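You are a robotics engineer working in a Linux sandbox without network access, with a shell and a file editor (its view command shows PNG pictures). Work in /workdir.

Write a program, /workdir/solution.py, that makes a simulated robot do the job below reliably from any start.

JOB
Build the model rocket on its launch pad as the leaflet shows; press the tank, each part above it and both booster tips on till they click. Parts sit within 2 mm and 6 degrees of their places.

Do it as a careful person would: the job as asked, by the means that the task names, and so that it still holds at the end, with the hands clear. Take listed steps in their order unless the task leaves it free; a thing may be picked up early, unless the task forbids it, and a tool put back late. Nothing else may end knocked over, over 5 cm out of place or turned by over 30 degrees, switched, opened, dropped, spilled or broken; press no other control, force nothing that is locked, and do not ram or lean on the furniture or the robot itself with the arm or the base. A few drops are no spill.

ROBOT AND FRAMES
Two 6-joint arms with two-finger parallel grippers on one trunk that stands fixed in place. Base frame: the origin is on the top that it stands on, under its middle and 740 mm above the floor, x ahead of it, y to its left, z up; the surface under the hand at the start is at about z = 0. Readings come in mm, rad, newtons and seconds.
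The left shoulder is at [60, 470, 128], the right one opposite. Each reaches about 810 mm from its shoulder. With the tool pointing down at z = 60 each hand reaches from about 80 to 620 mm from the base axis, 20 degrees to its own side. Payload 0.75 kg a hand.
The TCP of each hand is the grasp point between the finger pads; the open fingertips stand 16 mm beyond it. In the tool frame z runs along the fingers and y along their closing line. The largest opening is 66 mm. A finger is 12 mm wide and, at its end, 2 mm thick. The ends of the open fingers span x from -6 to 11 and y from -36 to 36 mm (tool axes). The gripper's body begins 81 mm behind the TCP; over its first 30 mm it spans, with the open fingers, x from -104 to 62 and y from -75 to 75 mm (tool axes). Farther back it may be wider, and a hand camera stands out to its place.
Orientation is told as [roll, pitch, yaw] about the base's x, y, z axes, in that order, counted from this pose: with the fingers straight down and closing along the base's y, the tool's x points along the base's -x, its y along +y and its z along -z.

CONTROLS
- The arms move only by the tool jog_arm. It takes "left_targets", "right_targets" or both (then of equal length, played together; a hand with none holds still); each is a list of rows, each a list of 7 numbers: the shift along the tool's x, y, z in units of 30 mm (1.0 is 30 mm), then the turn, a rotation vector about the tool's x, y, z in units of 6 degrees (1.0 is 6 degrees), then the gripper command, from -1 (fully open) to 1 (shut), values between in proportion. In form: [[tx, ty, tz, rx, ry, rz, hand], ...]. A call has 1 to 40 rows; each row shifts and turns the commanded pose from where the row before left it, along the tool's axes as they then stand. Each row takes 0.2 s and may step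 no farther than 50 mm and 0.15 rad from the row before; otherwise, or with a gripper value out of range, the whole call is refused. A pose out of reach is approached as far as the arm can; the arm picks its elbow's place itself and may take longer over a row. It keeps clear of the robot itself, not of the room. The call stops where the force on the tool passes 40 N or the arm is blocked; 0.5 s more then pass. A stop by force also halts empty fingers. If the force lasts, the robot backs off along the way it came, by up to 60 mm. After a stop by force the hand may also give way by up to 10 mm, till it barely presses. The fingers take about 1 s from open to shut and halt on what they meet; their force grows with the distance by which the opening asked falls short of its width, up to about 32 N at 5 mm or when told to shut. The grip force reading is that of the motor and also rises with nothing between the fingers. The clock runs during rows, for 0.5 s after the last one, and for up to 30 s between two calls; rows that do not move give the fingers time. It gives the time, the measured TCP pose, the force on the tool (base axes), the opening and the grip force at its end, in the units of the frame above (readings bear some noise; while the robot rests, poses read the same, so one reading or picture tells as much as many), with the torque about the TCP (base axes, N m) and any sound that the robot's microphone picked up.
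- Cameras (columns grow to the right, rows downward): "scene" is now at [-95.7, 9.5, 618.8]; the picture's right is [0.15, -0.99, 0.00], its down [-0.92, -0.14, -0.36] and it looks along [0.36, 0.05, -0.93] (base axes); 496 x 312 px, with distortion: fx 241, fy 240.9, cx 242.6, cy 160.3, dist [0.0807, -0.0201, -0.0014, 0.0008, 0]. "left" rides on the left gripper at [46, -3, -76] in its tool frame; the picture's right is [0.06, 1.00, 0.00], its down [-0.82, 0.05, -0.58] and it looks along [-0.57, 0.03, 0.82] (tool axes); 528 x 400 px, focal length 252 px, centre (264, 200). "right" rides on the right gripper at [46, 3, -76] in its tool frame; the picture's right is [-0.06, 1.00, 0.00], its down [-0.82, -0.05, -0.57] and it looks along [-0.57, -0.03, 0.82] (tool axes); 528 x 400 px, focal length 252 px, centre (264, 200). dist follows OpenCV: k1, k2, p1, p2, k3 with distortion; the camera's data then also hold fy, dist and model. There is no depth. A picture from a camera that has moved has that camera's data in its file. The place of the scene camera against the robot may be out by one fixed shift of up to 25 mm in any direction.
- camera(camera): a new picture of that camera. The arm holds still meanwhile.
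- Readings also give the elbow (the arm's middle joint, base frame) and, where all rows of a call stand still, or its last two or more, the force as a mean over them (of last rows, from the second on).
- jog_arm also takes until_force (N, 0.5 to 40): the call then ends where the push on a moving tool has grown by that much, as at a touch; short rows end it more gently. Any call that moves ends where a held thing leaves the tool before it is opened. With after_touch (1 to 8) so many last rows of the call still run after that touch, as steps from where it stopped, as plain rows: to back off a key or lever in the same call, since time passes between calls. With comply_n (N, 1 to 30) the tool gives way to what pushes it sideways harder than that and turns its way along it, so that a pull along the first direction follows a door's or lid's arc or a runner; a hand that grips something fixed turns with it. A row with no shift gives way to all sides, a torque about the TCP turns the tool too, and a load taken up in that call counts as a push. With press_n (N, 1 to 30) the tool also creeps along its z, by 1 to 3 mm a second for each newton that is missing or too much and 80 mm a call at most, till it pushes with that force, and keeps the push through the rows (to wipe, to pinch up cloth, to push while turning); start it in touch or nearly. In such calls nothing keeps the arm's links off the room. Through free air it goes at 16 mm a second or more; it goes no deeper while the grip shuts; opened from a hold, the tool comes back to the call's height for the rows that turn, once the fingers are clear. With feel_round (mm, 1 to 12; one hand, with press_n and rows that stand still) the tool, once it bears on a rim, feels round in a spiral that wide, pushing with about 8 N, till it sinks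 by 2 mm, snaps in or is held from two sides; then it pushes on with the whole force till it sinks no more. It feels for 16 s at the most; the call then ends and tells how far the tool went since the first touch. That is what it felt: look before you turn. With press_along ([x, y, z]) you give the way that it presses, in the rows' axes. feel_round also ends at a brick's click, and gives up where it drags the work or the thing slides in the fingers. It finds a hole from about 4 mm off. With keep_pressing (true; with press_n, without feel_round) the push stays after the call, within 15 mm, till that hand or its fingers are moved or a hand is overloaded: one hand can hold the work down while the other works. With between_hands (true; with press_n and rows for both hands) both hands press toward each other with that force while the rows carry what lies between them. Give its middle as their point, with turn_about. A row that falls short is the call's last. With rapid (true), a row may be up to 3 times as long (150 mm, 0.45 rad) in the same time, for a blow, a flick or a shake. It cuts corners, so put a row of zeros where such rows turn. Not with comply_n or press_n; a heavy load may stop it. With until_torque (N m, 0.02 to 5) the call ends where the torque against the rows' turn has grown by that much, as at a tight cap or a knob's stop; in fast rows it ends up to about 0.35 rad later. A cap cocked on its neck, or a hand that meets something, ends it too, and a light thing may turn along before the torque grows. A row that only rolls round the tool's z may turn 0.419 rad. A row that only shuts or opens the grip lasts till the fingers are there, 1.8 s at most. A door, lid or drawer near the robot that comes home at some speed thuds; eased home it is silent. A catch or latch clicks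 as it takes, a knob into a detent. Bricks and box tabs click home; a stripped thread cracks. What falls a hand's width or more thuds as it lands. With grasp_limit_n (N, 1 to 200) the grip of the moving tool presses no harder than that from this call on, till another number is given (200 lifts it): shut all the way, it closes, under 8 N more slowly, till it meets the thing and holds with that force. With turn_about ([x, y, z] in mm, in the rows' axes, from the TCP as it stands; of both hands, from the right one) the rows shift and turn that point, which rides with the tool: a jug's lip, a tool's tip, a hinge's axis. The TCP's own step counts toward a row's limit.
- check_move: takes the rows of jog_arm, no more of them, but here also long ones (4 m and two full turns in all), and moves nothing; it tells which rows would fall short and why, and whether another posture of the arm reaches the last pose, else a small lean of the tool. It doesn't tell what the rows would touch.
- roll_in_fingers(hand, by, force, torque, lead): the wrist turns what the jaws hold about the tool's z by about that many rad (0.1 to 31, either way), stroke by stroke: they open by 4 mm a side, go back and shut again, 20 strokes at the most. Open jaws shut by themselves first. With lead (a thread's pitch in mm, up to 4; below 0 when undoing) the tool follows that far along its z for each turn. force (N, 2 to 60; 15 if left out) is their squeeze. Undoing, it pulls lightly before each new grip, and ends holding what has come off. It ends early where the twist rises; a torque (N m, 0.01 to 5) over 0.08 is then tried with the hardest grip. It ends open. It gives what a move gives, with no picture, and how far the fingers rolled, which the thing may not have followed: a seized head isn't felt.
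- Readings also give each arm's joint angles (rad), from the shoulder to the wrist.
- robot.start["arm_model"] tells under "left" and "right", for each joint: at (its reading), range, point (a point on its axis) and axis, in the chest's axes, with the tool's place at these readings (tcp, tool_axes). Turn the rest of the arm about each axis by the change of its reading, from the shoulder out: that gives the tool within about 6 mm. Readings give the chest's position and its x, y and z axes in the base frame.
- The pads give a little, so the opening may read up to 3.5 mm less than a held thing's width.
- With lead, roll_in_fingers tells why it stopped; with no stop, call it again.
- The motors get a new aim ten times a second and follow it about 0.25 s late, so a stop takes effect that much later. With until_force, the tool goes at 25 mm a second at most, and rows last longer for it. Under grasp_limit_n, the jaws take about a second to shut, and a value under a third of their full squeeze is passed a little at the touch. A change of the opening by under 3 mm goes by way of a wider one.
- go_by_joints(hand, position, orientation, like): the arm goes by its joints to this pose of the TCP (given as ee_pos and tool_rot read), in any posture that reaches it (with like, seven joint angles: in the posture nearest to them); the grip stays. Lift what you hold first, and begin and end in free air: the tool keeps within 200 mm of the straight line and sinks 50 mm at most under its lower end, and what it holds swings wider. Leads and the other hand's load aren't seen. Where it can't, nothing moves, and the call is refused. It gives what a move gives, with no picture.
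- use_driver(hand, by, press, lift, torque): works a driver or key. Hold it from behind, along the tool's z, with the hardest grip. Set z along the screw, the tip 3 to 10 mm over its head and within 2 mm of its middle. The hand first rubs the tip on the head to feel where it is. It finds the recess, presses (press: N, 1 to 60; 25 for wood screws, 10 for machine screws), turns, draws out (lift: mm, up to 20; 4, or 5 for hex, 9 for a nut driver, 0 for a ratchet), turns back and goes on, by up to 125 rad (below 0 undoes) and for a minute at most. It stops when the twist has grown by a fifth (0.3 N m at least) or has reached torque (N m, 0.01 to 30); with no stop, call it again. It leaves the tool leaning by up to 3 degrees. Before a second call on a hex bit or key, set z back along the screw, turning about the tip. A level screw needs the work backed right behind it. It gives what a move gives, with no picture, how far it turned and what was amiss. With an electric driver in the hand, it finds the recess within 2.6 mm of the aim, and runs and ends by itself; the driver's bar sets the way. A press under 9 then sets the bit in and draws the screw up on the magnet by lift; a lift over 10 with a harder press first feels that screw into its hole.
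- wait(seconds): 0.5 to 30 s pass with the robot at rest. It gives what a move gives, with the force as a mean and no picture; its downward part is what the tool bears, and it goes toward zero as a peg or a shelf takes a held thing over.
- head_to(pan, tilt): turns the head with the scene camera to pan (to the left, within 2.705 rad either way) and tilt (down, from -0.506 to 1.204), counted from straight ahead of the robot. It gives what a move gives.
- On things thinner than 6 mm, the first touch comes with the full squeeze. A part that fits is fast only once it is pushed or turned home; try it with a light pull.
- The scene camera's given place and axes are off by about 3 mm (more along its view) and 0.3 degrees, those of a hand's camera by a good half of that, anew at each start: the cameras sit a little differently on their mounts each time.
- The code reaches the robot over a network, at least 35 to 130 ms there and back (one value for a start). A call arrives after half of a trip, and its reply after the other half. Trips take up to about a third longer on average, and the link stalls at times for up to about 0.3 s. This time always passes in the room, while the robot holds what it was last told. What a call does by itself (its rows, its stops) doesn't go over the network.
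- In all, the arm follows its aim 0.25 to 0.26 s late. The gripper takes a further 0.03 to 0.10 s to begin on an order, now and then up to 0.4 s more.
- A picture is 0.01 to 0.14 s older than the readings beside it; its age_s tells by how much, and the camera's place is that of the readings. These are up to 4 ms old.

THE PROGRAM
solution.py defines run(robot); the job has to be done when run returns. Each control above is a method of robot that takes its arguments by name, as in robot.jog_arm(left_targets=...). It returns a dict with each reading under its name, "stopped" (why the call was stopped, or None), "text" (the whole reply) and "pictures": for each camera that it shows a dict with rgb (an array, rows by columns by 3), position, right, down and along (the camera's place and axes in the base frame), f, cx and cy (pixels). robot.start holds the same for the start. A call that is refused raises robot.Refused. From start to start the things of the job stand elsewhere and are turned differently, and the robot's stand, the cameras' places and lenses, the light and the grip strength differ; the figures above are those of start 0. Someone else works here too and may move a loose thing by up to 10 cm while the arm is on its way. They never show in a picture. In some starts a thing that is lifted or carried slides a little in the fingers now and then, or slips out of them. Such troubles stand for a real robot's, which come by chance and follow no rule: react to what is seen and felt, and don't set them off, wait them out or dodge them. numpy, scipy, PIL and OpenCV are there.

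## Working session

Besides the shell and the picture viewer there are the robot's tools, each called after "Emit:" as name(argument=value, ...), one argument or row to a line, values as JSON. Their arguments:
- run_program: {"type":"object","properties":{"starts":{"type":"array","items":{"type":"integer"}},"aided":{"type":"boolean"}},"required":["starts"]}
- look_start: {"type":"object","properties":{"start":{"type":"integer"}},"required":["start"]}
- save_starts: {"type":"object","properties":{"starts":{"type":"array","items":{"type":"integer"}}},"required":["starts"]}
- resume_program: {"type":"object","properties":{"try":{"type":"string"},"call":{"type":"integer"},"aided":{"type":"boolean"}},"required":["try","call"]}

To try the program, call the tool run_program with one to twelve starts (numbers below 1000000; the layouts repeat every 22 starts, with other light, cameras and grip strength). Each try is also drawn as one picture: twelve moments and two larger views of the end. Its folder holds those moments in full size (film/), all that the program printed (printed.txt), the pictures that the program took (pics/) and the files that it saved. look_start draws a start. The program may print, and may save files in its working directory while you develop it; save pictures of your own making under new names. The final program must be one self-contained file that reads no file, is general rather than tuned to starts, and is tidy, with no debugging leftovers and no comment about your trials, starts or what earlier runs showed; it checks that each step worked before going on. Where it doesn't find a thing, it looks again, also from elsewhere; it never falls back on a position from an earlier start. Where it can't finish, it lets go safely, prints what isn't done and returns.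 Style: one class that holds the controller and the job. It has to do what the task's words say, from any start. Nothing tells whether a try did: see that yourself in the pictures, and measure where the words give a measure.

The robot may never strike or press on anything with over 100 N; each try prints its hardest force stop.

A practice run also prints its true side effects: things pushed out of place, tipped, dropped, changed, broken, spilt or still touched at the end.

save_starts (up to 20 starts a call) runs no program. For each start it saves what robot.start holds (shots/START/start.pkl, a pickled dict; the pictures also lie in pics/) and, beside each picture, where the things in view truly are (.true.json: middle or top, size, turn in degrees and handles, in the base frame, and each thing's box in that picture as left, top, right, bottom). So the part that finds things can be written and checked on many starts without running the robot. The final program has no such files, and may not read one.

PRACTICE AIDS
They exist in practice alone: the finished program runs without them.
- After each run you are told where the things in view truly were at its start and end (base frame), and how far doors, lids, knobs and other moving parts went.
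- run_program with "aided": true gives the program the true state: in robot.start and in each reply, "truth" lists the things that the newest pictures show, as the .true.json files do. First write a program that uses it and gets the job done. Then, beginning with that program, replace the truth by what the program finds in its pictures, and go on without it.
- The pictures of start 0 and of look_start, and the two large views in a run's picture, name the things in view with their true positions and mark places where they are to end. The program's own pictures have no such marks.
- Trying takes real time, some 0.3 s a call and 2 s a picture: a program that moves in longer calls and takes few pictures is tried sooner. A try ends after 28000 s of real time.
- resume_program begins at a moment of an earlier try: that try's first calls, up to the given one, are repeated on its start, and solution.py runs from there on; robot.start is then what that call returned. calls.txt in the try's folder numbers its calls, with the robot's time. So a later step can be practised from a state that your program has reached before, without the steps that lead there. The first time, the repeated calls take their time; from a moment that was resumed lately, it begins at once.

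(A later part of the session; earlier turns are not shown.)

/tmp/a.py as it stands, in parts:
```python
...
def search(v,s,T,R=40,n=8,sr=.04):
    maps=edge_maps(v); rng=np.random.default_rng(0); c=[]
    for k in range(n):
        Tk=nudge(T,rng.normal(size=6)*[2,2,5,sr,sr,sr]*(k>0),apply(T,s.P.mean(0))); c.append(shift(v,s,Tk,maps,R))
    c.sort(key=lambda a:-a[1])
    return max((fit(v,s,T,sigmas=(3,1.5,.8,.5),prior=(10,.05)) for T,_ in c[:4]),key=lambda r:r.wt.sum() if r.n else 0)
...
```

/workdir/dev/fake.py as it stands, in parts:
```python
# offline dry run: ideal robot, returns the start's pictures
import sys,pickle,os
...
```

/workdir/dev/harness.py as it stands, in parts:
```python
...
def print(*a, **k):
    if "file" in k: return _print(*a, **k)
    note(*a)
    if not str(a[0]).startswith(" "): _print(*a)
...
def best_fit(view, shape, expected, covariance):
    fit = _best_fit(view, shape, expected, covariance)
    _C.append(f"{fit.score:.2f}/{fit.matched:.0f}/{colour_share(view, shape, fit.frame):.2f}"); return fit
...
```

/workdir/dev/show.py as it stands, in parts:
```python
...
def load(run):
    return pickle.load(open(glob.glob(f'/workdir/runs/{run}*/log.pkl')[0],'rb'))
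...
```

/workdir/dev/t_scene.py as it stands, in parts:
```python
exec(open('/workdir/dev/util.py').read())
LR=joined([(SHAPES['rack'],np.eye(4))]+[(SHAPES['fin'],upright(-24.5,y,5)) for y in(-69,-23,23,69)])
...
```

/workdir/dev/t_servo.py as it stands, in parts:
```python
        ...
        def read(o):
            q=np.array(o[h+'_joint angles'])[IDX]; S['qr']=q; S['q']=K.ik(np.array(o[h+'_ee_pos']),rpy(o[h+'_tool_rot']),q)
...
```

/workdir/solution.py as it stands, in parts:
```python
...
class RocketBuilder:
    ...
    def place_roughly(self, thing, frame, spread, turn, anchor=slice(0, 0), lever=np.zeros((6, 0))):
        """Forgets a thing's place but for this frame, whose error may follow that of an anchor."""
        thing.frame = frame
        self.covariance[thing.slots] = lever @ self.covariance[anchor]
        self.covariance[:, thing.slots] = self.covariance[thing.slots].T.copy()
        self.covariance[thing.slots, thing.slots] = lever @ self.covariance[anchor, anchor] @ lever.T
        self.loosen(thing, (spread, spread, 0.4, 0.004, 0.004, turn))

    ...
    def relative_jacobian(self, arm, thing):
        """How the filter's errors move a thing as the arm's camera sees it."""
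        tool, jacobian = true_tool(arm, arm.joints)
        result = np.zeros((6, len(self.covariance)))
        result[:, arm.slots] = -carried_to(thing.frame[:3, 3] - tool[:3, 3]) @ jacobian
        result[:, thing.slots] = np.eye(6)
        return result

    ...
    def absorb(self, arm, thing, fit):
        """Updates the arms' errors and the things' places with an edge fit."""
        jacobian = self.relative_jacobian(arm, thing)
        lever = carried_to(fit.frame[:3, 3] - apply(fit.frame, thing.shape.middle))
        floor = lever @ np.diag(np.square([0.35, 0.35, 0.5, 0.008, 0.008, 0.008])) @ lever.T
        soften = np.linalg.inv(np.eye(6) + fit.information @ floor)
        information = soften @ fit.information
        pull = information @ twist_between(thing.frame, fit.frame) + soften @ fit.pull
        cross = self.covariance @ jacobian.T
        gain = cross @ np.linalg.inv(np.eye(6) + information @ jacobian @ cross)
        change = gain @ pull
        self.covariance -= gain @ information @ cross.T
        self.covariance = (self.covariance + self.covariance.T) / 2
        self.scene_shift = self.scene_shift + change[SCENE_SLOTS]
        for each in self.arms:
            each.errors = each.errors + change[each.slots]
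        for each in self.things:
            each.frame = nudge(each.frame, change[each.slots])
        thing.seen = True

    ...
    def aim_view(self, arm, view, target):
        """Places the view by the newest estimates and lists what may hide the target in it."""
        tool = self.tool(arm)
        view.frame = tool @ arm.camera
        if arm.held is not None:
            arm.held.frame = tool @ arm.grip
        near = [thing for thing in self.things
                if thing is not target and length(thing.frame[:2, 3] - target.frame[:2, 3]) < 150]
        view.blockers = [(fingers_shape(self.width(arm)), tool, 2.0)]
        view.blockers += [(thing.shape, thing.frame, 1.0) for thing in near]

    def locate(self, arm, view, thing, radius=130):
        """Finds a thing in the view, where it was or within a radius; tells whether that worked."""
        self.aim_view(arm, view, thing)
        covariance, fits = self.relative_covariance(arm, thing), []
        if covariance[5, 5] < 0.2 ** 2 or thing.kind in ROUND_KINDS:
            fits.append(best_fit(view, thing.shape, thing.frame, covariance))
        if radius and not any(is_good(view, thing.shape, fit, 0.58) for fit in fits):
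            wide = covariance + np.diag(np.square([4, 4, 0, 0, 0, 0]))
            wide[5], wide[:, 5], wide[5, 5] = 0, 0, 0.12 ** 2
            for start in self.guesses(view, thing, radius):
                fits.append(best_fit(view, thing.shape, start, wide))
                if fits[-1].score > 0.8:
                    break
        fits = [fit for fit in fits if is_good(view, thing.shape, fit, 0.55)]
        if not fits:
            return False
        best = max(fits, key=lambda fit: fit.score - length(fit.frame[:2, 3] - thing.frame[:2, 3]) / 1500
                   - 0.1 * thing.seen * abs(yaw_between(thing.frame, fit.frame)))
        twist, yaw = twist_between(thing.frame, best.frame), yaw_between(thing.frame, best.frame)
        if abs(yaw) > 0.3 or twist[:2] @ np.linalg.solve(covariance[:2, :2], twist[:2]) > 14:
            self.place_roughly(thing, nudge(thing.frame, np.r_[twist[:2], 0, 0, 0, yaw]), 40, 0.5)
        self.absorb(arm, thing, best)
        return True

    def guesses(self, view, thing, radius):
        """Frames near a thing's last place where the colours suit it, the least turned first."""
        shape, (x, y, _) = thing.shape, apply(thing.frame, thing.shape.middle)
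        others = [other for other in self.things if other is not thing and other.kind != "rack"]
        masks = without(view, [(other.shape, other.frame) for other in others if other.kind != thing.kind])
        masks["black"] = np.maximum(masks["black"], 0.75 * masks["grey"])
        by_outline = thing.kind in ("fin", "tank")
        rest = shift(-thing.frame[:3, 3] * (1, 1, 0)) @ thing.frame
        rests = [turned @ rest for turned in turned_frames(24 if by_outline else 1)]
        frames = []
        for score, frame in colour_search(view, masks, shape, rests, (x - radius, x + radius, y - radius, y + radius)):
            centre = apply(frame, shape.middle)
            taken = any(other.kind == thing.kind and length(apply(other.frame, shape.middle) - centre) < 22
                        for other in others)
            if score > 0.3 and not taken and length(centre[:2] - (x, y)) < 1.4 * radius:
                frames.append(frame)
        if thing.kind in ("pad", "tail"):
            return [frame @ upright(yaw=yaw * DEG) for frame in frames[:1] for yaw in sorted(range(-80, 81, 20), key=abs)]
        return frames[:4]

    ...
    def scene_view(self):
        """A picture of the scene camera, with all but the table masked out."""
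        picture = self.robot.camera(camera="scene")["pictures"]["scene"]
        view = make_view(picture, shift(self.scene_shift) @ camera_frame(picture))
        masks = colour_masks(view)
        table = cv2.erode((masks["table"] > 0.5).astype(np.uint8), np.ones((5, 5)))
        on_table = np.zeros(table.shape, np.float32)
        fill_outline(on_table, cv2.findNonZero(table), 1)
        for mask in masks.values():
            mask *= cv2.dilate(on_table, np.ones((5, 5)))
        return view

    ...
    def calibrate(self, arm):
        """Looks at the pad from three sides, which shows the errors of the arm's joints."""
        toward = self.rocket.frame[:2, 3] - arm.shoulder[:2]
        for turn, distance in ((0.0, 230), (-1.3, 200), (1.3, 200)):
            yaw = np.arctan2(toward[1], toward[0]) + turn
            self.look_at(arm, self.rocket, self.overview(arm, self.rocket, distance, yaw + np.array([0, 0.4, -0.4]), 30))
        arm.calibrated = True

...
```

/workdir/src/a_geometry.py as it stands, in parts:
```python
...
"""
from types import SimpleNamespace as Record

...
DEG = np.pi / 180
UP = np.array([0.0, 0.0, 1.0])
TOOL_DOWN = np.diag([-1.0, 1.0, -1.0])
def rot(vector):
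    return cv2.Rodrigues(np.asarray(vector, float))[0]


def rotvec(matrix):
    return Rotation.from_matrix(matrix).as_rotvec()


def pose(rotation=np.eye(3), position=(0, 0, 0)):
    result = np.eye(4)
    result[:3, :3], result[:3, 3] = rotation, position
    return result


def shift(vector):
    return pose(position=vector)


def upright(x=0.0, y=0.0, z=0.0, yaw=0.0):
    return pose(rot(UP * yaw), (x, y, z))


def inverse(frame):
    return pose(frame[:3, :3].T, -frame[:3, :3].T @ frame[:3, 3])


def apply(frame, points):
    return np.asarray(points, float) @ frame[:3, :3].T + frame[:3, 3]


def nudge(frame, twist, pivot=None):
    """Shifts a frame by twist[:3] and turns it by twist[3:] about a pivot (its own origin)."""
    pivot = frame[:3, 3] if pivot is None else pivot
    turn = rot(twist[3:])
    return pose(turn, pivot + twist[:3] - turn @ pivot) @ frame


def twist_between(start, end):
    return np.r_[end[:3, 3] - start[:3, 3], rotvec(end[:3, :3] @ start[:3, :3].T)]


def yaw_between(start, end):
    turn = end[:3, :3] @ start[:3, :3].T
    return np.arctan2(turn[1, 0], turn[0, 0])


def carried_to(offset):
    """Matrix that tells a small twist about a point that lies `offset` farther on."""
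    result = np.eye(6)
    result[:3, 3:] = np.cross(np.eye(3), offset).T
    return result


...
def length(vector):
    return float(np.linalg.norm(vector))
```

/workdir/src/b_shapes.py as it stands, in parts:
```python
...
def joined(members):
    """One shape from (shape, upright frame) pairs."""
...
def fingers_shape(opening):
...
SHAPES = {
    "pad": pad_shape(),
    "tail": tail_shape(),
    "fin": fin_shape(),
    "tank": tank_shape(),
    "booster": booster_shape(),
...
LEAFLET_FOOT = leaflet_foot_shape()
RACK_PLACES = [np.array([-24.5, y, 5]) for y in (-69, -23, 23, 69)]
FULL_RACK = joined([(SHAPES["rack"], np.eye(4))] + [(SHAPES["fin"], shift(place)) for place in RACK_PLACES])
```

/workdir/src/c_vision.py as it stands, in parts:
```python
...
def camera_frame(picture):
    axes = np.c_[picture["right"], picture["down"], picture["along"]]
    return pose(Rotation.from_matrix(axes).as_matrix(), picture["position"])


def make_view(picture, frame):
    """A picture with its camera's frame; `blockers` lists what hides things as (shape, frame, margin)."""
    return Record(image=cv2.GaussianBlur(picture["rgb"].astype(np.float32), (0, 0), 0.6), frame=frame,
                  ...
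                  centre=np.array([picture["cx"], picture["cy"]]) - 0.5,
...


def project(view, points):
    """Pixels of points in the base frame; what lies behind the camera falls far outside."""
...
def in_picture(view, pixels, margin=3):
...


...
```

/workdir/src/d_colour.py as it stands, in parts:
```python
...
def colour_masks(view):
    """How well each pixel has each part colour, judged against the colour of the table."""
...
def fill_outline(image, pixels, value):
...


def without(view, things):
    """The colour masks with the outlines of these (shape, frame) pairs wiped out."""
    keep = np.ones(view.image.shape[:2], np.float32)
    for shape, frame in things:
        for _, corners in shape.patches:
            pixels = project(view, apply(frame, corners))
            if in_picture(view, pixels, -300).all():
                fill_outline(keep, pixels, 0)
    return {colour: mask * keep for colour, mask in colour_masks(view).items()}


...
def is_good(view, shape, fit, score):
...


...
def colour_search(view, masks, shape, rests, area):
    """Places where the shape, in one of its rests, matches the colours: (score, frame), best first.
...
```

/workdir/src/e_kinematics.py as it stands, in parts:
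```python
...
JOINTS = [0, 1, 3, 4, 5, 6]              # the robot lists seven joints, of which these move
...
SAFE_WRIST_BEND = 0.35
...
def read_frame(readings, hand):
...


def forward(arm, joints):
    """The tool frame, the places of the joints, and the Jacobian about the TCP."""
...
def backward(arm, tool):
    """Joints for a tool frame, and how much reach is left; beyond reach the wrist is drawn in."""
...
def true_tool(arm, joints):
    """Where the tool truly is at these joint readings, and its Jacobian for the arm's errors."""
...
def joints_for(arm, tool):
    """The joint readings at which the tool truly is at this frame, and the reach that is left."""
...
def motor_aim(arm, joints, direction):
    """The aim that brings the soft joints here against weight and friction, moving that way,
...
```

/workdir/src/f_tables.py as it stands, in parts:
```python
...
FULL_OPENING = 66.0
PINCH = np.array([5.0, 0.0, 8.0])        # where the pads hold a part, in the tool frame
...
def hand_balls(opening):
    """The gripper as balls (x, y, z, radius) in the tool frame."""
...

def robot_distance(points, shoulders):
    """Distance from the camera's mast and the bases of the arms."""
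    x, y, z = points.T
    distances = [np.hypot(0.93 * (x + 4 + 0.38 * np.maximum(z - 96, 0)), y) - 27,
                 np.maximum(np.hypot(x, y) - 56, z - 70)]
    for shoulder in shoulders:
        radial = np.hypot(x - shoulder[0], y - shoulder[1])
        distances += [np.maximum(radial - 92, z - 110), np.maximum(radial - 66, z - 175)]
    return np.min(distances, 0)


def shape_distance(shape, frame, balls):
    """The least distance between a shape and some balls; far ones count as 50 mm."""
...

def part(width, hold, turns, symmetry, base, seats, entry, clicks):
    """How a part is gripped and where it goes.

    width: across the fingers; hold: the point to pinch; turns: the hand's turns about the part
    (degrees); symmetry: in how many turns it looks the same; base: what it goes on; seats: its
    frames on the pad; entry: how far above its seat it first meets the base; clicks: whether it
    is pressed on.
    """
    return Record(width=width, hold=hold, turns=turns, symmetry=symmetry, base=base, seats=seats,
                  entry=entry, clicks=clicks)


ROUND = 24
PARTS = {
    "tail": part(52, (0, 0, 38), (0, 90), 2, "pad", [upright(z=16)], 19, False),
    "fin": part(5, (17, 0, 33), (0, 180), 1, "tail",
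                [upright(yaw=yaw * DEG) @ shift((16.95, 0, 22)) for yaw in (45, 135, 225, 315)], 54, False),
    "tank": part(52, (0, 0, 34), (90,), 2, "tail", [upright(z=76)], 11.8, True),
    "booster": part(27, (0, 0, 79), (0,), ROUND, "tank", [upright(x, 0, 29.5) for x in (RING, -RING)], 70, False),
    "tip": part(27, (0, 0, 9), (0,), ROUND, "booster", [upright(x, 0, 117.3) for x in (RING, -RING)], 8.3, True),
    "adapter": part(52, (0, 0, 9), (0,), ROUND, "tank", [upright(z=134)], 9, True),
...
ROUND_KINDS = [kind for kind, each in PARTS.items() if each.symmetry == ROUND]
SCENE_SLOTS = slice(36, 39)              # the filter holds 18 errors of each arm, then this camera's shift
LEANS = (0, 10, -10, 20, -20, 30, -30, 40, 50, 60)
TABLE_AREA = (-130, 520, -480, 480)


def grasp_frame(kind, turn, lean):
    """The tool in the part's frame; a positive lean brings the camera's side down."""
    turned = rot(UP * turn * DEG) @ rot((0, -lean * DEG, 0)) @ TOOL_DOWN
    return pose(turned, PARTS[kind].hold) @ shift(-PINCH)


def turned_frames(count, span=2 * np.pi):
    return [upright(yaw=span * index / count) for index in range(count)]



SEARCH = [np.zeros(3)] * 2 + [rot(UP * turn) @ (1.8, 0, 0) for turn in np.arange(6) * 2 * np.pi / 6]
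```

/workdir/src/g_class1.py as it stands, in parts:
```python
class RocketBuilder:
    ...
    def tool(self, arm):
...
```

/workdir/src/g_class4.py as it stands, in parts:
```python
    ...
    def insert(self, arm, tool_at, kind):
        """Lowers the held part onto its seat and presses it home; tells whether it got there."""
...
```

Emit:
run_program(
  starts=[8],
)

```text
start 8: the program ran to its end; ended at 53 s after 667 calls; force stops 0; side effects: none; picture: runs/013_start8/film.png
truly, at the start (base frame, mm): launch pad middle [160.0, -24.0, 18.0], turned -8.0 degrees; tail section middle [112.0, -287.0, 36.0], turned 104.0 degrees; fin middle [98.0, 247.0, 32.0], turned -37.0 degrees; fin middle [70.0, 211.0, 32.0], turned -37.0 degrees; fin middle [42.0, 174.0, 32.0], turned -37.0 degrees; fin middle [14.0, 137.0, 32.0], turned -37.0 degrees; booster middle [314.0, 324.0, 48.0], turned -131.0 degrees; booster middle [288.0, -145.0, 48.0], turned -120.0 degrees; fuel tank middle [214.0, -262.0, 34.0], turned 54.0 degrees; booster tip middle [2.0, -147.0, 15.0], turned 49.0 degrees; booster tip middle [237.0, 390.0, 15.0], turned -65.0 degrees; stage adapter middle [303.0, 101.0, 16.0], turned -176.0 degrees; upper stage middle [223.0, -436.0, 25.0], turned 140.0 degrees; nose cone middle [203.0, -163.0, 24.0], turned -101.0 degrees; leaflet middle [498.0, -19.0, 133.0], turned -93.0 degrees; booster stand middle [244.0, 245.0, 18.0], turned -90.0 degrees
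truly, at the end (base frame, mm): launch pad middle [160.0, -24.0, 18.0], turned -8.0 degrees; tail section middle [112.0, -287.0, 36.0], turned 104.0 degrees; fin middle [98.0, 247.0, 32.0], turned -37.0 degrees; fin middle [70.0, 211.0, 32.0], turned -37.0 degrees; fin middle [42.0, 174.0, 32.0], turned -37.0 degrees; fin middle [14.0, 137.0, 32.0], turned -37.0 degrees; booster middle [314.0, 324.0, 48.0], turned -131.0 degrees; booster middle [288.0, -145.0, 48.0], turned -120.0 degrees; fuel tank middle [214.0, -262.0, 34.0], turned 54.0 degrees; booster tip middle [2.0, -147.0, 15.0], turned 49.0 degrees; booster tip middle [237.0, 390.0, 15.0], turned -65.0 degrees; stage adapter middle [303.0, 101.0, 16.0], turned -176.0 degrees; upper stage middle [223.0, -436.0, 25.0], turned 140.0 degrees; nose cone middle [203.0, -163.0, 24.0], turned -101.0 degrees; leaflet middle [498.0, -19.0, 133.0], turned -93.0 degrees; booster stand middle [244.0, 245.0, 18.0], turned -90.0 degrees
```

```bash
cd /workdir; rm dev/extra.py; cat > /tmp/pr.py <<'E'
import sys; sys.path.insert(0,'/workdir/dev')
from util import *
import re, collections
out,arms=pickle.load(open('/workdir/runs/013_start8/probe.pkl','rb'))
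c=collections.Counter(re.sub(r'[\d.]+','#',o[4])[:230] for o in out)
for k,v in c.most_common(12): print(v,k)
bad=np.array(['row 5' in o[4] for o in out]); d=np.array([o[3] for o in out])
for lo in range(-25,45,5):
    m=(d>=lo)&(d<lo+5); print(lo,m.sum(),bad[m].sum())
E
python /tmp/pr.py
```

```text
457 every row is in reach
28 left hand would fall short: row # (row #: the arm would meet the robot's body; short by # mm and # rad; no clear posture reaches the last pose from here)
26 right hand would fall short: row # (row #: the arm would meet the robot's body; short by # mm and # rad; no clear posture reaches the last pose from here)
17 left hand would fall short: row #, #, # (row #: the arm would meet the robot's body; short by # mm and # rad; another posture of the arm reaches the last pose)
15 left hand would fall short: row #, # (row #: the arm would meet the robot's body; short by # mm and # rad; no clear posture reaches the last pose from here)
12 left hand would fall short: row # (row #: the arm would meet the robot's body; short by # mm and # rad; no clear posture reaches the last pose from here; it does with the tool turned by [#, #, -#] rad about the base axes)
12 right hand would fall short: row #, #, # (row #: the arm would meet the robot's body; short by # mm and # rad; another posture of the arm reaches the last pose)
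10 right hand would fall short: row # (row #: the arm would meet the robot's body; short by # mm and # rad; no clear posture reaches the last pose from here; it does with the tool turned by [-#, #, #] rad about the base axes)
7 right hand would fall short: row # (row #: the arm would meet the robot's body; short by # mm and # rad; no clear posture reaches the last pose from here; it does with the tool turned by [-#, -#, #] rad about the base axes)
6 right hand would fall short: row # (row #: the arm would meet the robot's body; short by # mm and # rad; another posture of the arm reaches the last pose)
5 left hand would fall short: row # (row #: the arm would meet the robot's body; short by # mm and # rad; no clear posture reaches the last pose from here; it does with the tool turned by [#, #, #] rad about the base axes)
4 left hand would fall short: row # (row #: the arm would meet the robot's body; short by # mm and # rad; no clear posture reaches the last pose from here; it does with the tool turned by [-#, #, -#] rad about the base axes)
-25 69 33
-20 44 25
-15 35 15
-10 41 11
-5 41 9
0 37 10
5 43 5
10 34 2
15 43 2
20 49 3
25 54 3
30 43 0
35 73 2
40 54 0
```

```bash
cd /workdir; cat >> /tmp/pr.py <<'E'
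arm={h:Record(shoulder=a[0],lengths=a[1]) for h,a in zip(('left','right'),arms)}
print(arms)
for o in sorted(out,key=lambda o:o[3]):
    if 'row 5' in o[4] or ', 5 (' in o[4]:
        if o[3]<-3: continue
        t,pl,_=forward(arm[o[0]],o[2]); m=re.search(r'row ([\d, ]+) \(row \d: (.*?); short by ([\d.]+)',o[4])
        print(o[0][0],'d %.0f'%o[3],'tcp',t[:3,3].round(),'wrist',pl[4].round(),'elbow',pl[2].round(),'x',t[:3,0].round(1),'j',o[2].round(1),m.group(1),m.group(2)[-12:],m.group(3))
E
python /tmp/pr.py | tail -n +27 | cut -c1-220
```

```text
[(array([ 60.3, 470.2, 127.9]), [305.8667847282539, 300.05017913675704, 199.75867941093324]), (array([  60.3, -469.8,  127.9]), [305.92762215922903, 299.9348762648319, 199.7357754634858])]
r d -3 tcp [59. 87. 10.] wrist [ 43.  56. 207.] elbow [  52. -225.  311.] x [-0.4 -0.9 -0.2] j [ 1.6  0.7  1.2 -0.1  1.1  0.5] 5 robot's body 20.0
l d -2 tcp [ 80. 301.  10.] wrist [ 12. 302. 198.] elbow [ 63. 481. 434.] x [ 0.9 -0.   0.3] j [-1.9 -0.2  2.7  0.5  0.8  1. ] 5 robot's body 53.0
r d -2 tcp [-94. -86. 110.] wrist [-94. -86. 310.] elbow [  12. -350.  405.] x [ 0.7  0.7 -0. ] j [ 2.   0.2  1.7  0.   1.2 -2. ] 3, 4, 5 robot's body 51.0
l d -1 tcp [-117.   38.   30.] wrist [-183.   53.  218.] elbow [-47. 287. 348.] x [-0.9  0.2 -0.3] j [-2.1  0.6  1.4  0.4  1.2 -2. ] 3, 4, 5 robot's body 34.0
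r d -1 tcp [ 177. -370.   60.] wrist [ 217. -426.  248.] elbow [ -18. -492.  423.] x [ 0.5 -0.8 -0.3] j [ 0.3 -0.5  2.7  0.4  1.1 -2.1] 5 robot's body 37.0
r d -0 tcp [  84. -315.   60.] wrist [  49. -317.  257.] elbow [  67. -569.  417.] x [-1.  -0.  -0.2] j [ 1.6 -0.5  2.7 -0.2  1.   1.7] 5 robot's body 17.0
r d -0 tcp [-41. 115. 110.] wrist [-24.  85. 307.] elbow [  21. -211.  286.] x [ 0.5 -0.9 -0.2] j [ 1.7  0.8  0.7  0.1  1.5 -0.4] 4, 5 robot's body 30.0
r d 0 tcp [-101. -382.   10.] wrist [-101. -382.  210.] elbow [  75. -478.  433.] x [ 0. -1. -0.] j [ 2.6 -0.2  2.7 -0.   0.7  1. ] 5 robot's body 36.0
l d 1 tcp [-30. 378.  30.] wrist [-27. 278. 203.] elbow [ 52. 453. 433.] x [-0.   0.9  0.5] j [-2.  -0.1  2.6 -0.2  1.2 -0.3] 5 robot's body 75.0
r d 3 tcp [ -60. -344.   30.] wrist [-125. -419.  203.] elbow [  59. -470.  434.] x [0.6 0.7 0.5] j [ 2.9 -0.2  2.6 -0.6  1.  -0.7] 5 robot's body 46.0
l d 3 tcp [179. 353.  10.] wrist [134. 264. 183.] elbow [ 77. 425. 430.] x [-0.4 -0.8 -0.5] j [-1.2 -0.   2.6  0.4  1.  -2.6] 5 robot's body 26.0
r d 3 tcp [   3. -128.  170.] wrist [ -94. -104.  343.] elbow [  19. -373.  415.] x [ 0.8 -0.2  0.5] j [ 2.   0.2  1.7 -0.4  1.7 -0.9] 3, 4, 5 robot's body 7.0
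r d 3 tcp [ -97. -373.   60.] wrist [-127. -511.  201.] elbow [  58. -470.  434.] x [-0.1 -0.7 -0.7] j [-2.9 -0.2  2.6 -0.8  1.2  2.5] 5 robot's body 28.0
r d 4 tcp [ 165. -335.   30.] wrist [ 247. -392.  203.] elbow [  70. -466.  434.] x [ 0.7 -0.5 -0.5] j [ 0.4 -0.2  2.6  0.5  1.1 -2.5] 5 robot's body 17.0
l d 4 tcp [148.  91.  30.] wrist [135. -50. 171.] elbow [ 96. 219. 299.] x [-0.1 -0.7 -0.7] j [-1.4  0.8  1.2  0.2  1.9 -2.9] 4, 5 he shoulder) 33.0
r d 4 tcp [162.  70.  60.] wrist [ 66.  42. 233.] elbow [  63. -241.  331.] x [0.8 0.2 0.5] j [ 1.6  0.6  1.3 -0.6  1.1 -1.7] 5 robot's body 4.0
r d 4 tcp [-118. -360.   30.] wrist [-118. -360.  230.] elbow [  69. -475.  434.] x [-1.   0.1 -0. ] j [ 2.6 -0.2  2.5 -0.   0.8  2.7] 5 robot's body 56.0
r d 4 tcp [ 103. -356.  170.] wrist [ 110. -497.  311.] elbow [-154. -354.  314.] x [ 0.  -0.7 -0.7] j [-0.5 -1.1  2.7  0.7  1.9 -2. ] 5 robot's body 5.0
r d 5 tcp [ 26. 148. 170.] wrist [-29.  65. 343.] elbow [  20. -230.  313.] x [-0.5 -0.7 -0.5] j [ 1.7  0.7  0.7 -0.4  1.3  0.8] 5 robot's body 26.0
r d 5 tcp [-67. -82. 110.] wrist [-207.  -62.  251.] elbow [ -52. -298.  354.] x [-0.7  0.1 -0.7] j [ 2.2  0.5  1.4 -0.6  1.8  2.3] 3, 4, 5 robot's body 27.0
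r d 7 tcp [ -40. -380.  110.] wrist [-108. -383.  298.] elbow [ 134. -508.  422.] x [0.9 0.1 0.3] j [ 2.7 -0.5  2.5 -0.2  1.4 -0.5] 5 robot's body 4.0
l d 7 tcp [-90. 111.  10.] wrist [-133.   58.  198.] elbow [-25. 288. 358.] x [0.6 0.7 0.3] j [-2.   0.5  1.6  0.1  1.3  0.2] 3, 4, 5 robot's body 4.0
r d 7 tcp [-118.  -79.  170.] wrist [-217.  -92.  343.] elbow [ -41. -332.  382.] x [-0.9 -0.1 -0.5] j [ 2.2  0.4  1.3 -0.5  1.7  2.1] 3, 4, 5 robot's body 47.0
r d 8 tcp [ 143. -391.   60.] wrist [ 199. -351.  248.] elbow [  17. -507.  428.] x [-0.8 -0.6  0.3] j [ 0.7 -0.4  2.6  0.   1.3  0.1] 5 robot's body 42.0
r d 9 tcp [ -72. -107.  230.] wrist [-212. -126.  371.] elbow [ -27. -360.  400.] x [-0.7 -0.1 -0.7] j [ 2.2  0.3  1.4 -0.7  1.9  2. ] 3, 4, 5 robot's body 26.0
l d 9 tcp [ 95. 315.  60.] wrist [235. 335. 201.] elbow [ 84. 452. 432.] x [ 0.7  0.1 -0.7] j [-0.7 -0.1  2.5 -0.6  1.3  2.7] 5 robot's body 11.0
l d 10 tcp [174. 391.  60.] wrist [269. 419. 233.] elbow [ 53. 472. 434.] x [ 0.8  0.2 -0.5] j [-0.2 -0.2  2.5 -0.3  1.3  2.7] 5 robot's body 43.0
l d 10 tcp [191. 267.  10.] wrist [185. 366. 183.] elbow [ 58. 472. 434.] x [ 0.1 -0.9  0.5] j [-0.7 -0.2  2.8 -1.1  0.4 -1.3] 5 robot's body 29.0
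r d 10 tcp [ -78. -351.   10.] wrist [-128. -397.  198.] elbow [  45. -464.  433.] x [-0.7 -0.6 -0.3] j [ 2.8 -0.1  2.6 -0.4  0.9  2.3] 5 robot's body 60.0
l d 12 tcp [-98. -83.  10.] wrist [-171.  -14.  183.] elbow [-51. 238. 293.] x [-0.6  0.6 -0.5] j [-2.   0.8  1.1  0.6  1.1 -1.5] 3, 4, 5 robot's body 14.0
r d 13 tcp [ -57. -369.   60.] wrist [ -57. -369.  260.] elbow [ 137. -536.  417.] x [ 0.3 -0.9 -0. ] j [ 2.4 -0.5  2.7 -0.   1.   0.5] 5 robot's body 7.0
l d 13 tcp [-117.   62.  170.] wrist [-169.  106.  358.] elbow [-11. 357. 403.] x [ 0.7 -0.6  0.3] j [-2.1  0.3  1.5  0.4  1.4  1.7] 3, 4, 5 robot's body 69.0
r d 15 tcp [-107.    2.   30.] wrist [-167.  -31.  218.] elbow [ -41. -274.  340.] x [0.8 0.4 0.3] j [ 2.   0.6  1.4 -0.4  1.2 -1.4] 3, 4, 5 robot's body 34.0
r d 16 tcp [-109. -400.   30.] wrist [-109. -400.  230.] elbow [  96. -485.  431.] x [ 1.  0. -0.] j [ 2.8 -0.3  2.6  0.   0.8 -0.4] 5 robot's body 80.0
r d 16 tcp [-115. -375.   10.] wrist [-115. -375.  210.] elbow [  60. -470.  434.] x [-0.9 -0.4  0. ] j [ 2.6 -0.2  2.6 -0.   0.7  2.2] 5 robot's body 101.0
l d 19 tcp [-56.  87.  60.] wrist [-191.  130.  201.] elbow [-46. 326. 376.] x [-0.7  0.2 -0.7] j [-2.2  0.4  1.8  0.8  1.3 -2.2] 3, 4, 5 robot's body 18.0
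r d 20 tcp [-120.  -68.   60.] wrist [-203.  -13.  233.] elbow [ -60. -262.  318.] x [ 0.7 -0.5  0.5] j [ 2.1  0.7  1.2 -0.2  1.8 -0.5] 3, 4, 5 robot's body 77.0
r d 20 tcp [-101.   66.   10.] wrist [-197.   37.  183.] elbow [ -65. -222.  257.] x [-0.8 -0.3 -0.5] j [ 2.   0.9  0.9 -0.5  1.4  1.8] 3, 4, 5 robot's body 30.0
l d 21 tcp [-103.   52.   30.] wrist [-240.   15.  171.] elbow [-86. 249. 280.] x [-0.7 -0.2 -0.7] j [-2.2  0.9  1.1  0.5  1.8 -2.5] 3, 4, 5 robot's body 59.0
l d 21 tcp [-77. 119. 110.] wrist [-177.  114.  283.] elbow [-23. 346. 395.] x [0.9 0.  0.5] j [-2.2  0.3  1.6  0.4  1.5  0.8] 3, 4, 5 robot's body 45.0
r d 22 tcp [-104. -400.   60.] wrist [-104. -400.  260.] elbow [ 127. -498.  425.] x [-0.9 -0.5  0. ] j [ 2.7 -0.4  2.6 -0.   1.   2.2] 5 robot's body 52.0
r d 23 tcp [ -94. -348.   10.] wrist [-160. -330.  198.] elbow [   4. -434.  426.] x [-0.9  0.2 -0.3] j [ 2.6  0.   2.4 -0.1  1.   2.9] 5 robot's body 52.0
l d 24 tcp [-79. 330.  10.] wrist [-100.  358.  207.] elbow [ 61. 471. 434.] x [ 0.6 -0.8  0.2] j [-2.5 -0.2  2.6  0.3  0.7  1.3] 5 robot's body 10.0
l d 25 tcp [-42. 358.  10.] wrist [-91. 310. 198.] elbow [ 38. 446. 432.] x [0.7 0.7 0.3] j [-2.3 -0.1  2.6  0.   1.   0. ] 5 robot's body 39.0
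r d 26 tcp [-102.  -74.   60.] wrist [-241.  -49.  201.] elbow [ -80. -274.  317.] x [-0.7  0.1 -0.7] j [ 2.2  0.7  1.3 -0.5  1.8  2.4] 3, 4, 5 robot's body 51.0
l d 27 tcp [-54. 122. 170.] wrist [-144.  165.  343.] elbow [ 17. 405. 424.] x [ 0.8 -0.4  0.5] j [-2.2  0.1  1.8  0.5  1.4  1.3] 3, 4, 5 robot's body 47.0
l d 27 tcp [-111.  413.   60.] wrist [-111.  413.  260.] elbow [126. 492. 426.] x [1.  0.1 0. ] j [-2.8 -0.4  2.6 -0.   1.   0.2] 5 robot's body 52.0
l d 27 tcp [-104.  376.   10.] wrist [-104.  376.  210.] elbow [ 69. 475. 434.] x [1.  0.3 0. ] j [-2.6 -0.2  2.6 -0.   0.7  0.2] 5 robot's body 102.0
r d 27 tcp [-119.  -86.   30.] wrist [-119.  -86.  230.] elbow [ -10. -319.  384.] x [0.8 0.6 0. ] j [ 2.   0.4  1.7  0.   1.  -1.8] 3, 4, 5 robot's body 61.0
l d 30 tcp [-105.  114.   10.] wrist [-105.  114.  210.] elbow [ -5. 330. 392.] x [ 0.8 -0.6  0. ] j [-2.   0.3  1.9 -0.   0.9  1.8] 3, 4, 5 robot's body 54.0
r d 37 tcp [-112. -415.   60.] wrist [-140. -395.  257.] elbow [  88. -480.  432.] x [ 0.8 -0.6  0.2] j [ 2.8 -0.3  2.5  0.   1.1  0.2] 5 robot's body 52.0
l d 37 tcp [-99. 396.  60.] wrist [-164.  418.  248.] elbow [ 66. 471. 434.] x [ 0.9 -0.3  0.3] j [-2.9 -0.2  2.5  0.2  1.2  0.5] 5 robot's body 51.0
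l d 44 tcp [-107.  154.  170.] wrist [-107.  154.  370.] elbow [ 31. 415. 427.] x [0.9 0.5 0. ] j [-2.1  0.   1.8 -0.   1.4  0.6] 3, 4, 5 robot's body 22.0
```

```bash
cd /workdir; cat > /tmp/pr2.py <<'E'
import sys; sys.path.insert(0,'/workdir/dev')
from util import *
import re
out,arms=pickle.load(open('/workdir/runs/013_start8/probe.pkl','rb'))
arm={h:Record(shoulder=a[0],lengths=a[1]) for h,a in zip(('left','right'),arms)}
def seg(p,a,b):
    t=np.clip((p-a)@(b-a)/((b-a)@(b-a)),0,1); return np.linalg.norm(p-a-t[:,None]*(b-a),axis=1)
rows=[]
for h,t,j,d,txt in out:
    ok='every row' in txt; bad='no clear posture' in txt and "robot's body" in txt
    if not (ok or bad): continue
    A=arm[h]; tool,pl,_=forward(A,j); B=hand_balls(66); P=apply(tool,B[:,:3]); r=B[:,3]
    F=np.linspace(pl[2],pl[4],12)
    mast=lambda p: np.hypot(0.93*(p[:,0]+4+0.38*np.maximum(p[:,2]-96,0)),p[:,1])-27
    base=lambda p: np.maximum(np.hypot(p[:,0],p[:,1])-56,p[:,2]-70)
    def sh(p):
        ra=np.hypot(*(p[:,:2]-A.shoulder[:2]).T); return np.minimum(np.maximum(ra-92,p[:,2]-110),np.maximum(ra-66,p[:,2]-175))
    f=[mast(F).min(),(mast(P)-r)[:-3].min(),(mast(P)-r)[-3:].min(),(base(P)-r).min(),(sh(P)-r)[:-3].min(),(sh(P)-r)[-3:].min(),(seg(P,pl[1],pl[2])-r)[:-3].min(),(seg(P,pl[1],pl[2])-r)[-3:].min(),j[2]*100]
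    rows.append((bad,f,tool[:3,3],j))
bad=np.array([r[0] for r in rows]); X=np.array([r[1] for r in rows])
names='fore-mast hand-mast wrist-mast hand-base hand-sh wrist-sh hand-up wrist-up elbow'.split()
for i,n in enumerate(names): print(n,'ok lowest',np.sort(X[~bad,i])[[0,1,3,6,12,25]].round(), 'hi',X[~bad,i].max().round())
np.set_printoptions(linewidth=200,suppress=True)
for r in rows:
    if r[0] and min(r[1][1],r[1][3],r[1][4])>-4: print(np.round(r[1]),r[2].round(),r[3].round(1))
E
python /tmp/pr2.py
```

```text
fore-mast ok lowest [30. 49. 53. 59. 68. 83.] hi 471.0
hand-mast ok lowest [-23. -20. -16. -12.  -9.  -4.] hi 382.0
wrist-mast ok lowest [-20.  -3.   2.  10.  21.  33.] hi 453.0
hand-base ok lowest [-17. -12. -10.  -7.  -1.   8.] hi 314.0
hand-sh ok lowest [-23. -18. -15. -13.  -8.  -1.] hi 446.0
wrist-sh ok lowest [-18.  -4.   7.  10.  17.  28.] hi 438.0
hand-up ok lowest [39. 46. 49. 59. 63. 71.] hi 361.0
wrist-up ok lowest [ 65.  88.  93. 102. 111. 119.] hi 250.0
elbow ok lowest [62. 62. 65. 69. 75. 98.] hi 291.0
[394. 256. 310. 228.  10.  23. 125. 113. 276.] [191. 267.  10.] [-0.7 -0.2  2.8 -1.1  0.4 -1.3]
[396. 252. 311. 217.   9.  52.  86. 140. 255.] [ 95. 315.  60.] [-0.7 -0.1  2.5 -0.6  1.3  2.7]
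[402. 299. 346. 278.  37.  71. 118. 164. 245.] [-99. 396.  60.] [-2.9 -0.2  2.5  0.2  1.2  0.5]
[281. 253. 231. 190.   3.  58.  98. 147. 257.] [179. 353.  10.] [-1.2 -0.   2.6  0.4  1.  -2.6]
[ 23.   0.  16.  16. 401. 421. 269. 250.  87.] [ -42. -112.   30.] [-1.7  0.9  0.9 -0.1  1.3  0.7]
[335. 249. 279. 223.  24.  53. 117. 145. 263.] [-79. 330.  10.] [-2.5 -0.2  2.6  0.3  0.7  1.3]
[ 20.  27.  14.  11. 437. 419. 309. 250.  90.] [ -27. -153.   30.] [-1.7  0.9  0.9  0.   1.  -0. ]
[337. 251. 287. 227.  -4.  12.  76. 109. 272.] [-50. 363.  30.] [-2.4 -0.4  2.7 -0.   0.9  1.5]
[286. 220. 236. 193.  25.  58. 119. 147. 256.] [-42. 358.  10.] [-2.3 -0.1  2.6  0.   1.   0. ]
[280. 197. 229. 168.  -2.  29.  90. 121. 271.] [ 80. 301.  10.] [-1.9 -0.2  2.7  0.5  0.8  1. ]
[251. 202. 201. 173.   1.  43.  89. 133. 258.] [-30. 378.  30.] [-2.  -0.1  2.6 -0.2  1.2 -0.3]
[475. 348. 408. 310.  10.  48.  78. 141. 252.] [174. 391.  60.] [-0.2 -0.2  2.5 -0.3  1.3  2.7]
[353. 278. 303. 255.  27.  47. 119. 140. 264.] [-104.  376.   10.] [-2.6 -0.2  2.6 -0.   0.7  0.2]
[388. 313. 338. 289.  27.  40. 112. 142. 258.] [-111.  413.   60.] [-2.8 -0.4  2.6 -0.   1.   0.2]
[297. 224. 246. 198.  -3.  31.  86. 127. 266.] [ -30. -323.   30.] [ 2.1 -0.4  2.7  0.   0.8 -2.3]
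[374. 298. 324. 280.  37.  62. 125. 160. 249.] [-112. -415.   60.] [ 2.8 -0.3  2.5  0.   1.1  0.2]
[307. 214. 253. 183.  -0.  37.  75. 118. 266.] [  84. -315.   60.] [ 1.6 -0.5  2.7 -0.2  1.   1.7]
[342. 229. 292. 206.  13.  38.  80. 119. 265.] [ -57. -369.   60.] [ 2.4 -0.5  2.7 -0.   1.   0.5]
[357. 273. 306. 245.   7.  56.  96. 147. 247.] [ -40. -380.  110.] [ 2.7 -0.5  2.5 -0.2  1.4 -0.5]
[450. 289. 363. 253.   4.  45.  92. 137. 261.] [ 165. -335.   30.] [ 0.4 -0.2  2.6  0.5  1.1 -2.5]
[ 65.  -3.  16.   5. 371. 384. 297. 250. 120.] [59. 87. 10.] [ 1.6  0.7  1.2 -0.1  1.1  0.5]
[ 91.   5.  45.   4. 347. 370. 287. 250. 126.] [162.  70.  60.] [ 1.6  0.6  1.3 -0.6  1.1 -1.7]
[358. 250. 308. 225.   0.  42.  92. 134. 266.] [-101. -382.   10.] [ 2.6 -0.2  2.7 -0.   0.7  1. ]
[399. 298. 341. 267.   8.  32.  83. 121. 260.] [ 143. -391.   60.] [ 0.7 -0.4  2.6  0.   1.3  0.1]
[338. 264. 288. 239.   4.  67.  97. 161. 255.] [-118. -360.   30.] [ 2.6 -0.2  2.5 -0.   0.8  2.7]
[321. 249. 271. 225.  23.  99. 113. 183. 241.] [ -94. -348.   10.] [ 2.6  0.   2.4 -0.1  1.   2.9]
[465. 328. 400. 309.   3.  36.  95. 128. 265.] [ -97. -373.   60.] [-2.9 -0.2  2.6 -0.8  1.2  2.5]
[378. 249. 316. 222.  10.  52. 103. 143. 262.] [ -78. -351.   10.] [ 2.8 -0.1  2.6 -0.4  0.9  2.3]
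[376. 295. 326. 270.  16.  41. 109. 137. 263.] [-109. -400.   30.] [ 2.8 -0.3  2.6  0.   0.8 -0.4]
[ 19.  -1.  24.   4. 407. 434. 263. 250.  78.] [-116.  103.   30.] [ 1.7  1.   0.8  0.5  1.3 -1.5]
[466. 315. 392. 276.  -1.  32.  76. 118. 266.] [ 177. -370.   60.] [ 0.3 -0.5  2.7  0.4  1.1 -2.1]
[353. 267. 303. 240.  16.  57. 109. 149. 261.] [-115. -375.   10.] [ 2.6 -0.2  2.6 -0.   0.7  2.2]
[399. 280. 327. 259.   3.  39.  94. 131. 264.] [ -60. -344.   30.] [ 2.9 -0.2  2.6 -0.6  1.  -0.7]
[ 38.  -0.  22.  49. 410. 419. 253. 250.  67.] [-41. 115. 110.] [ 1.7  0.8  0.7  0.1  1.5 -0.4]
[293. 212. 242. 188.  -3.  33.  86. 130. 266.] [ -30. -319.   30.] [ 2.1 -0.4  2.7  0.   0.8 -2. ]
[374. 287. 324. 259.  22.  40.  89. 140. 259.] [-104. -400.   60.] [ 2.7 -0.4  2.6 -0.   1.   2.2]
```

```bash
cd /workdir; mkdir -p old && cp -r src old/src_012 && python - <<'E'
import re
def sub(path, old, new, count=1):
    s=open(path).read(); assert old in s, (path, old); open(path,'w').write(s.replace(old,new,count))

sub('src/b_shapes.py','''FULL_RACK = joined([(SHAPES["rack"], np.eye(4))] + [(SHAPES["fin"], shift(place)) for place in RACK_PLACES])
''','')
sub('src/b_shapes.py','RACK_PLACES = [np.array([-24.5, y, 5]) for y in (-69, -23, 23, 69)]','RACK_PLACES = [shift((-24.5, y, 5)) for y in (-69, -23, 23, 69)]')

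sub('src/d_colour.py','''def without(view, things):
    """The colour masks with the outlines of these (shape, frame) pairs wiped out."""
    keep = np.ones(view.image.shape[:2], np.float32)
    for shape, frame in things:
        for _, corners in shape.patches:
            pixels = project(view, apply(frame, corners))
            if in_picture(view, pixels, -300).all():
                fill_outline(keep, pixels, 0)
    return {colour: mask * keep for colour, mask in colour_masks(view).items()}
''','''def covered_by(view, things):
    """Which pixels lie within the outlines of these things."""
    covered = np.zeros(view.image.shape[:2], np.uint8)
    for thing in things:
        for _, corners in thing.shape.patches:
            pixels = project(view, apply(thing.frame, corners))
            if in_picture(view, pixels, -300).all():
                fill_outline(covered, pixels, 1)
    return covered > 0


def without(view, things, weights=1.0):
    """The colour masks, weighted, with the outlines of these things wiped out."""
    keep = (~covered_by(view, things) * weights).astype(np.float32)
    return {colour: mask * keep for colour, mask in colour_masks(view).items()}


def changes(view, earlier):
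    """Which pixels differ between two pictures from the same place."""
    ratios = np.log((view.image + 20) / (earlier.image + 20))
    return np.abs(ratios - np.median(ratios, (0, 1))).max(2) > 0.1
''')

sub('src/f_tables.py','''def robot_distance(points, shoulders):
    """Distance from the camera's mast and the bases of the arms."""
    x, y, z = points.T
''','''def robot_distance(balls, shoulders):
    """The least distance of some balls from the camera's mast and the bases of the arms."""
    x, y, z, radii = balls.T
''')
sub('src/f_tables.py','    return np.min(distances, 0)\n','    return (np.min(distances, 0) - radii).min()\n')
sub('src/f_tables.py','upright(x, 0, 29.5)','upright(x, 0, 29.8)')
sub('src/f_tables.py','upright(x, 0, 117.3)','upright(x, 0, 117.8)')
s=open('src/f_tables.py').read()
s=s[:s.index('TABLE_AREA =')]+'''TABLE_AREA = (-130, 520, -480, 480)
SCENE_ORDER = ("leaflet", "pad", "tank", "rack", "stand", "tail", "booster", "booster",
               "upper stage", "nose", "adapter", "tip", "tip")
SCENE_TURNS = {"leaflet": range(-48, 49, 4), "tank": range(0, 180, 12), "stand": range(0, 180, 12),
               "rack": range(0, 360, 8), "fin": range(0, 360, 15)}
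SWEEP = [(x, y) for y in (0, 180, -180, 340, -340) for x in (290, 90)]
FREE_SPOTS = [upright(x, y) for x in range(100, 381, 35) for y in range(-280, 281, 35)]
ASIDES = [np.zeros(3)] * 2 + [rot(UP * turn * DEG) @ (1.8, 0, 0) for turn in (0, 180, 90, 270)]
CARRYING_HEIGHT = 110                    # clears the tallest loose part, wherever it has been put
REGRIP_COST = 8
ATTEMPTS = 14


def grasp_frame(part, turn, lean):
    """The tool in the part's frame; a positive lean brings the camera's side down."""
    turned = rot(UP * turn * DEG) @ rot((0, -lean * DEG, 0)) @ TOOL_DOWN
    return pose(turned, part.hold) @ shift(-PINCH)


def turned_frames(count):
    return [upright(yaw=2 * np.pi * index / count) for index in range(count)]


def middle_of(thing):
    return apply(thing.frame, thing.shape.middle)


def top_of(thing):
    return apply(thing.frame, thing.shape.corners)[:, 2].max()


def heading(tool):
    return np.arctan2(-tool[0, 1], tool[1, 1])


'''
s=s.replace('def part(width','def describe(width').replace(': part(',': describe(')
open('src/f_tables.py','w').write(s)
E
cat > src/g_class1.py <<'E'
class RocketBuilder:
    """Drives the two arms, keeps track of the things on the table, and builds the rocket."""

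    def __init__(self, robot):
        self.robot = robot
        self.readings = dict(robot.start)
        self.heard = ""
        self.arms = [self.new_arm(hand, 18 * index) for index, hand in enumerate(("left", "right"))]
        offsets = np.array([0.9, 1.0, 1.0, 2.0, 2.0, 1.5]) * DEG
        flex = np.array([0.01, 1.5, 2.0, 8.0, 8.0, 0.01]) * DEG
        mount = np.array([1.5, 1.5, 1.5, 0.4 * DEG, 0.4 * DEG, 0.4 * DEG])
        self.covariance = np.diag(np.r_[offsets, flex, mount, offsets, flex, mount, 14, 14, 14] ** 2)
        self.scene, self.scene_shift = None, np.zeros(3)
        self.things, self.mounted = [], []
        added = {kind: self.add_thing(kind) for kind in SCENE_ORDER}
        for place in RACK_PLACES:
            self.add_thing("fin", added["rack"], place)
        self.rocket = added["pad"]

    def new_arm(self, hand, slot):
        model, chest = self.readings["arm_model"][hand], np.array(self.readings["chest position"])
        _, shoulder, elbow, _, wrist, _ = np.array(model["point"])[JOINTS] + chest
        tool = read_frame(self.readings, hand)
        arm = Record(hand=hand, slots=slice(slot, slot + 18), shoulder=shoulder,
                     lengths=[length(elbow - shoulder), length(wrist - elbow), length(model["tcp"] + chest - wrist)],
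                     limits=np.array(model["range"])[JOINTS].T, errors=np.zeros(18),
                     camera=inverse(tool) @ camera_frame(self.readings["pictures"][hand]), off_centre=0.0,
                     direction=np.zeros(6), bias=np.zeros(6), push=0, command=tool, opening=FULL_OPENING,
                     held=None, grip=None, first_grip=None, parked=False, calibrated=False, mishaps=[])
        arm.joints = arm.goal = backward(arm, tool)[0]
        return arm

    # ------------------------------------------------------------------------ moving the arms

    def call(self, control, **arguments):
        """Runs a control of the robot and takes in its readings."""
        reply = getattr(self.robot, control)(**arguments)
        self.readings.update(reply)
        self.heard += reply["text"]
        for arm in self.arms:
            joints = backward(arm, read_frame(self.readings, arm.hand))[0]
            drift = np.r_[np.zeros(12), np.full(3, 0.5), np.full(3, 0.002)] ** 2 * length(joints - arm.joints)
            self.covariance[arm.slots, arm.slots] += np.diag(drift)
            arm.joints = joints
            if arm.held:
                arm.held.frame = self.tool(arm) @ arm.grip
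        return reply

    def tool(self, arm):
        return true_tool(arm, arm.joints)[0]

    def width(self, arm):
        return self.readings[f"{arm.hand}_grip_width"]

    def send(self, arm, frames):
        """Commands these tool frames in turn; tells whether the arm got through them all."""
        grip, rows = 1 - 2 * arm.opening / FULL_OPENING, []
        for frame in frames:
            start, twist = arm.command, twist_between(arm.command, frame)
            pieces = int(max(length(twist[:3]) / 48, length(twist[3:]) / 0.145)) + 1
            for piece in range(pieces):
                reached = nudge(start, twist * (piece + 1) / pieces)
                step = inverse(arm.command) @ reached
                rows.append(np.r_[step[:3, 3] / 30, rotvec(step[:3, :3]) / (6 * DEG), grip].tolist())
                arm.command = reached
        for first in range(0, len(rows), 40):
            reply = self.call("jog_arm", **{f"{arm.hand}_targets": rows[first:first + 40]})
            if reply["stopped"] or "out of reach" in reply["text"]:
                self.get_in_step(arm)
                return False
        return True

    def get_in_step(self, arm):
        """Gives the robot an absolute aim, since its aim is unknown at the start and after a stop."""
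        arm.bias, arm.direction, arm.push, arm.goal = np.zeros(6), np.zeros(6), 0, arm.joints
        arm.command = forward(arm, motor_aim(arm, arm.joints, arm.direction))[0]
        try:
            self.call("go_by_joints", hand=arm.hand, position=arm.command[:3, 3].tolist(),
                      orientation=Rotation.from_matrix(arm.command[:3, :3] @ TOOL_DOWN).as_euler("xyz").tolist(),
                      like=list(self.readings[f"{arm.hand}_joint angles"]))
        except self.robot.Refused:
            arm.command = read_frame(self.readings, arm.hand)

    def follow(self, arm, legs, step=35):
        """Moves along legs (lists of joint readings), easing into and out of each."""
        frames = []
        for leg in legs:
            leg = np.vstack([arm.goal, leg])
            tools = [forward(arm, joints)[0] for joints in leg]
            twists = [twist_between(a, b) for a, b in zip(tools, tools[1:])]
            effort = np.cumsum([0] + [max(length(t[:3]) / step, length(t[3:]) / 0.125, 1e-6) for t in twists])
            speeds = np.ones(int(effort[-1]) + 2)
            speeds[0], speeds[-2:] = 0.6, (0.7, 0.3)
            for progress in np.cumsum(speeds) / speeds.sum() * effort[-1]:
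                joints = np.array([np.interp(progress, effort, column) for column in leg.T])
                arm.direction = np.clip(arm.direction + (joints - arm.goal) / 0.0015, -1, 1)
                arm.goal = joints
                frames.append(forward(arm, motor_aim(arm, joints, arm.direction))[0])
        arm.parked = False
        if not self.send(arm, frames):
            arm.mishaps.append(legs[-1][-1])
            raise RuntimeError(f"the {arm.hand} arm stopped short")
        arm.goal = arm.joints

    def trim(self, arm, target):
        """Learns how far the joints fell short of a frame, so that the next move makes up for it."""
        short = joints_for(arm, target)[0] - arm.joints
        arm.bias = np.clip(arm.bias + 0.6 * np.abs(arm.direction) * short, -0.03, 0.03)
        arm.direction[short * arm.direction < -0.003] = 0

    def line(self, arm, start, end):
        """Joint readings along a straight move of the tool."""
        twist = twist_between(start, end)
        count = int(max(length(twist[:3]) / 20, length(twist[3:]) / 0.15)) + 1
        return [joints_for(arm, nudge(start, twist * (index + 1) / count))[0] for index in range(count)]

    def glide(self, arm, target, step=20):
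        self.follow(arm, [self.line(arm, self.tool(arm), target)], step)

    def lift(self, arm, height):
        self.glide(arm, shift(UP * height) @ self.tool(arm))

    def miss(self, arm, target, point=PINCH):
        return apply(self.tool(arm), point) - apply(target, point)

    def settle(self, arm, target, tolerance, point=PINCH):
        """Glides to a frame and corrects till a point of the tool is that close sideways."""
        for _ in range(5):
            self.glide(arm, target, step=15)
            self.trim(arm, target)
            miss = self.miss(arm, target, point)
            if length(miss[:2]) < tolerance and abs(miss[2]) < tolerance + 1:
                break

    def press(self, arm, force):
        """Presses the held part straight down; no force leaves it at rest where it has got to."""
        if not (force and arm.push):
            arm.goal = arm.joints
        arm.push, arm.direction = force, np.zeros(6)
        aim = forward(arm, motor_aim(arm, arm.goal, arm.direction))[0]
        return self.send(arm, [nudge(arm.command, twist_between(arm.command, aim) / 2), aim])

    def set_opening(self, arm, opening):
        arm.opening = min(opening, FULL_OPENING)
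        if not any(self.send(arm, [arm.command] * 2) for _ in range(3)):
            raise RuntimeError(f"the {arm.hand} fingers were stopped")

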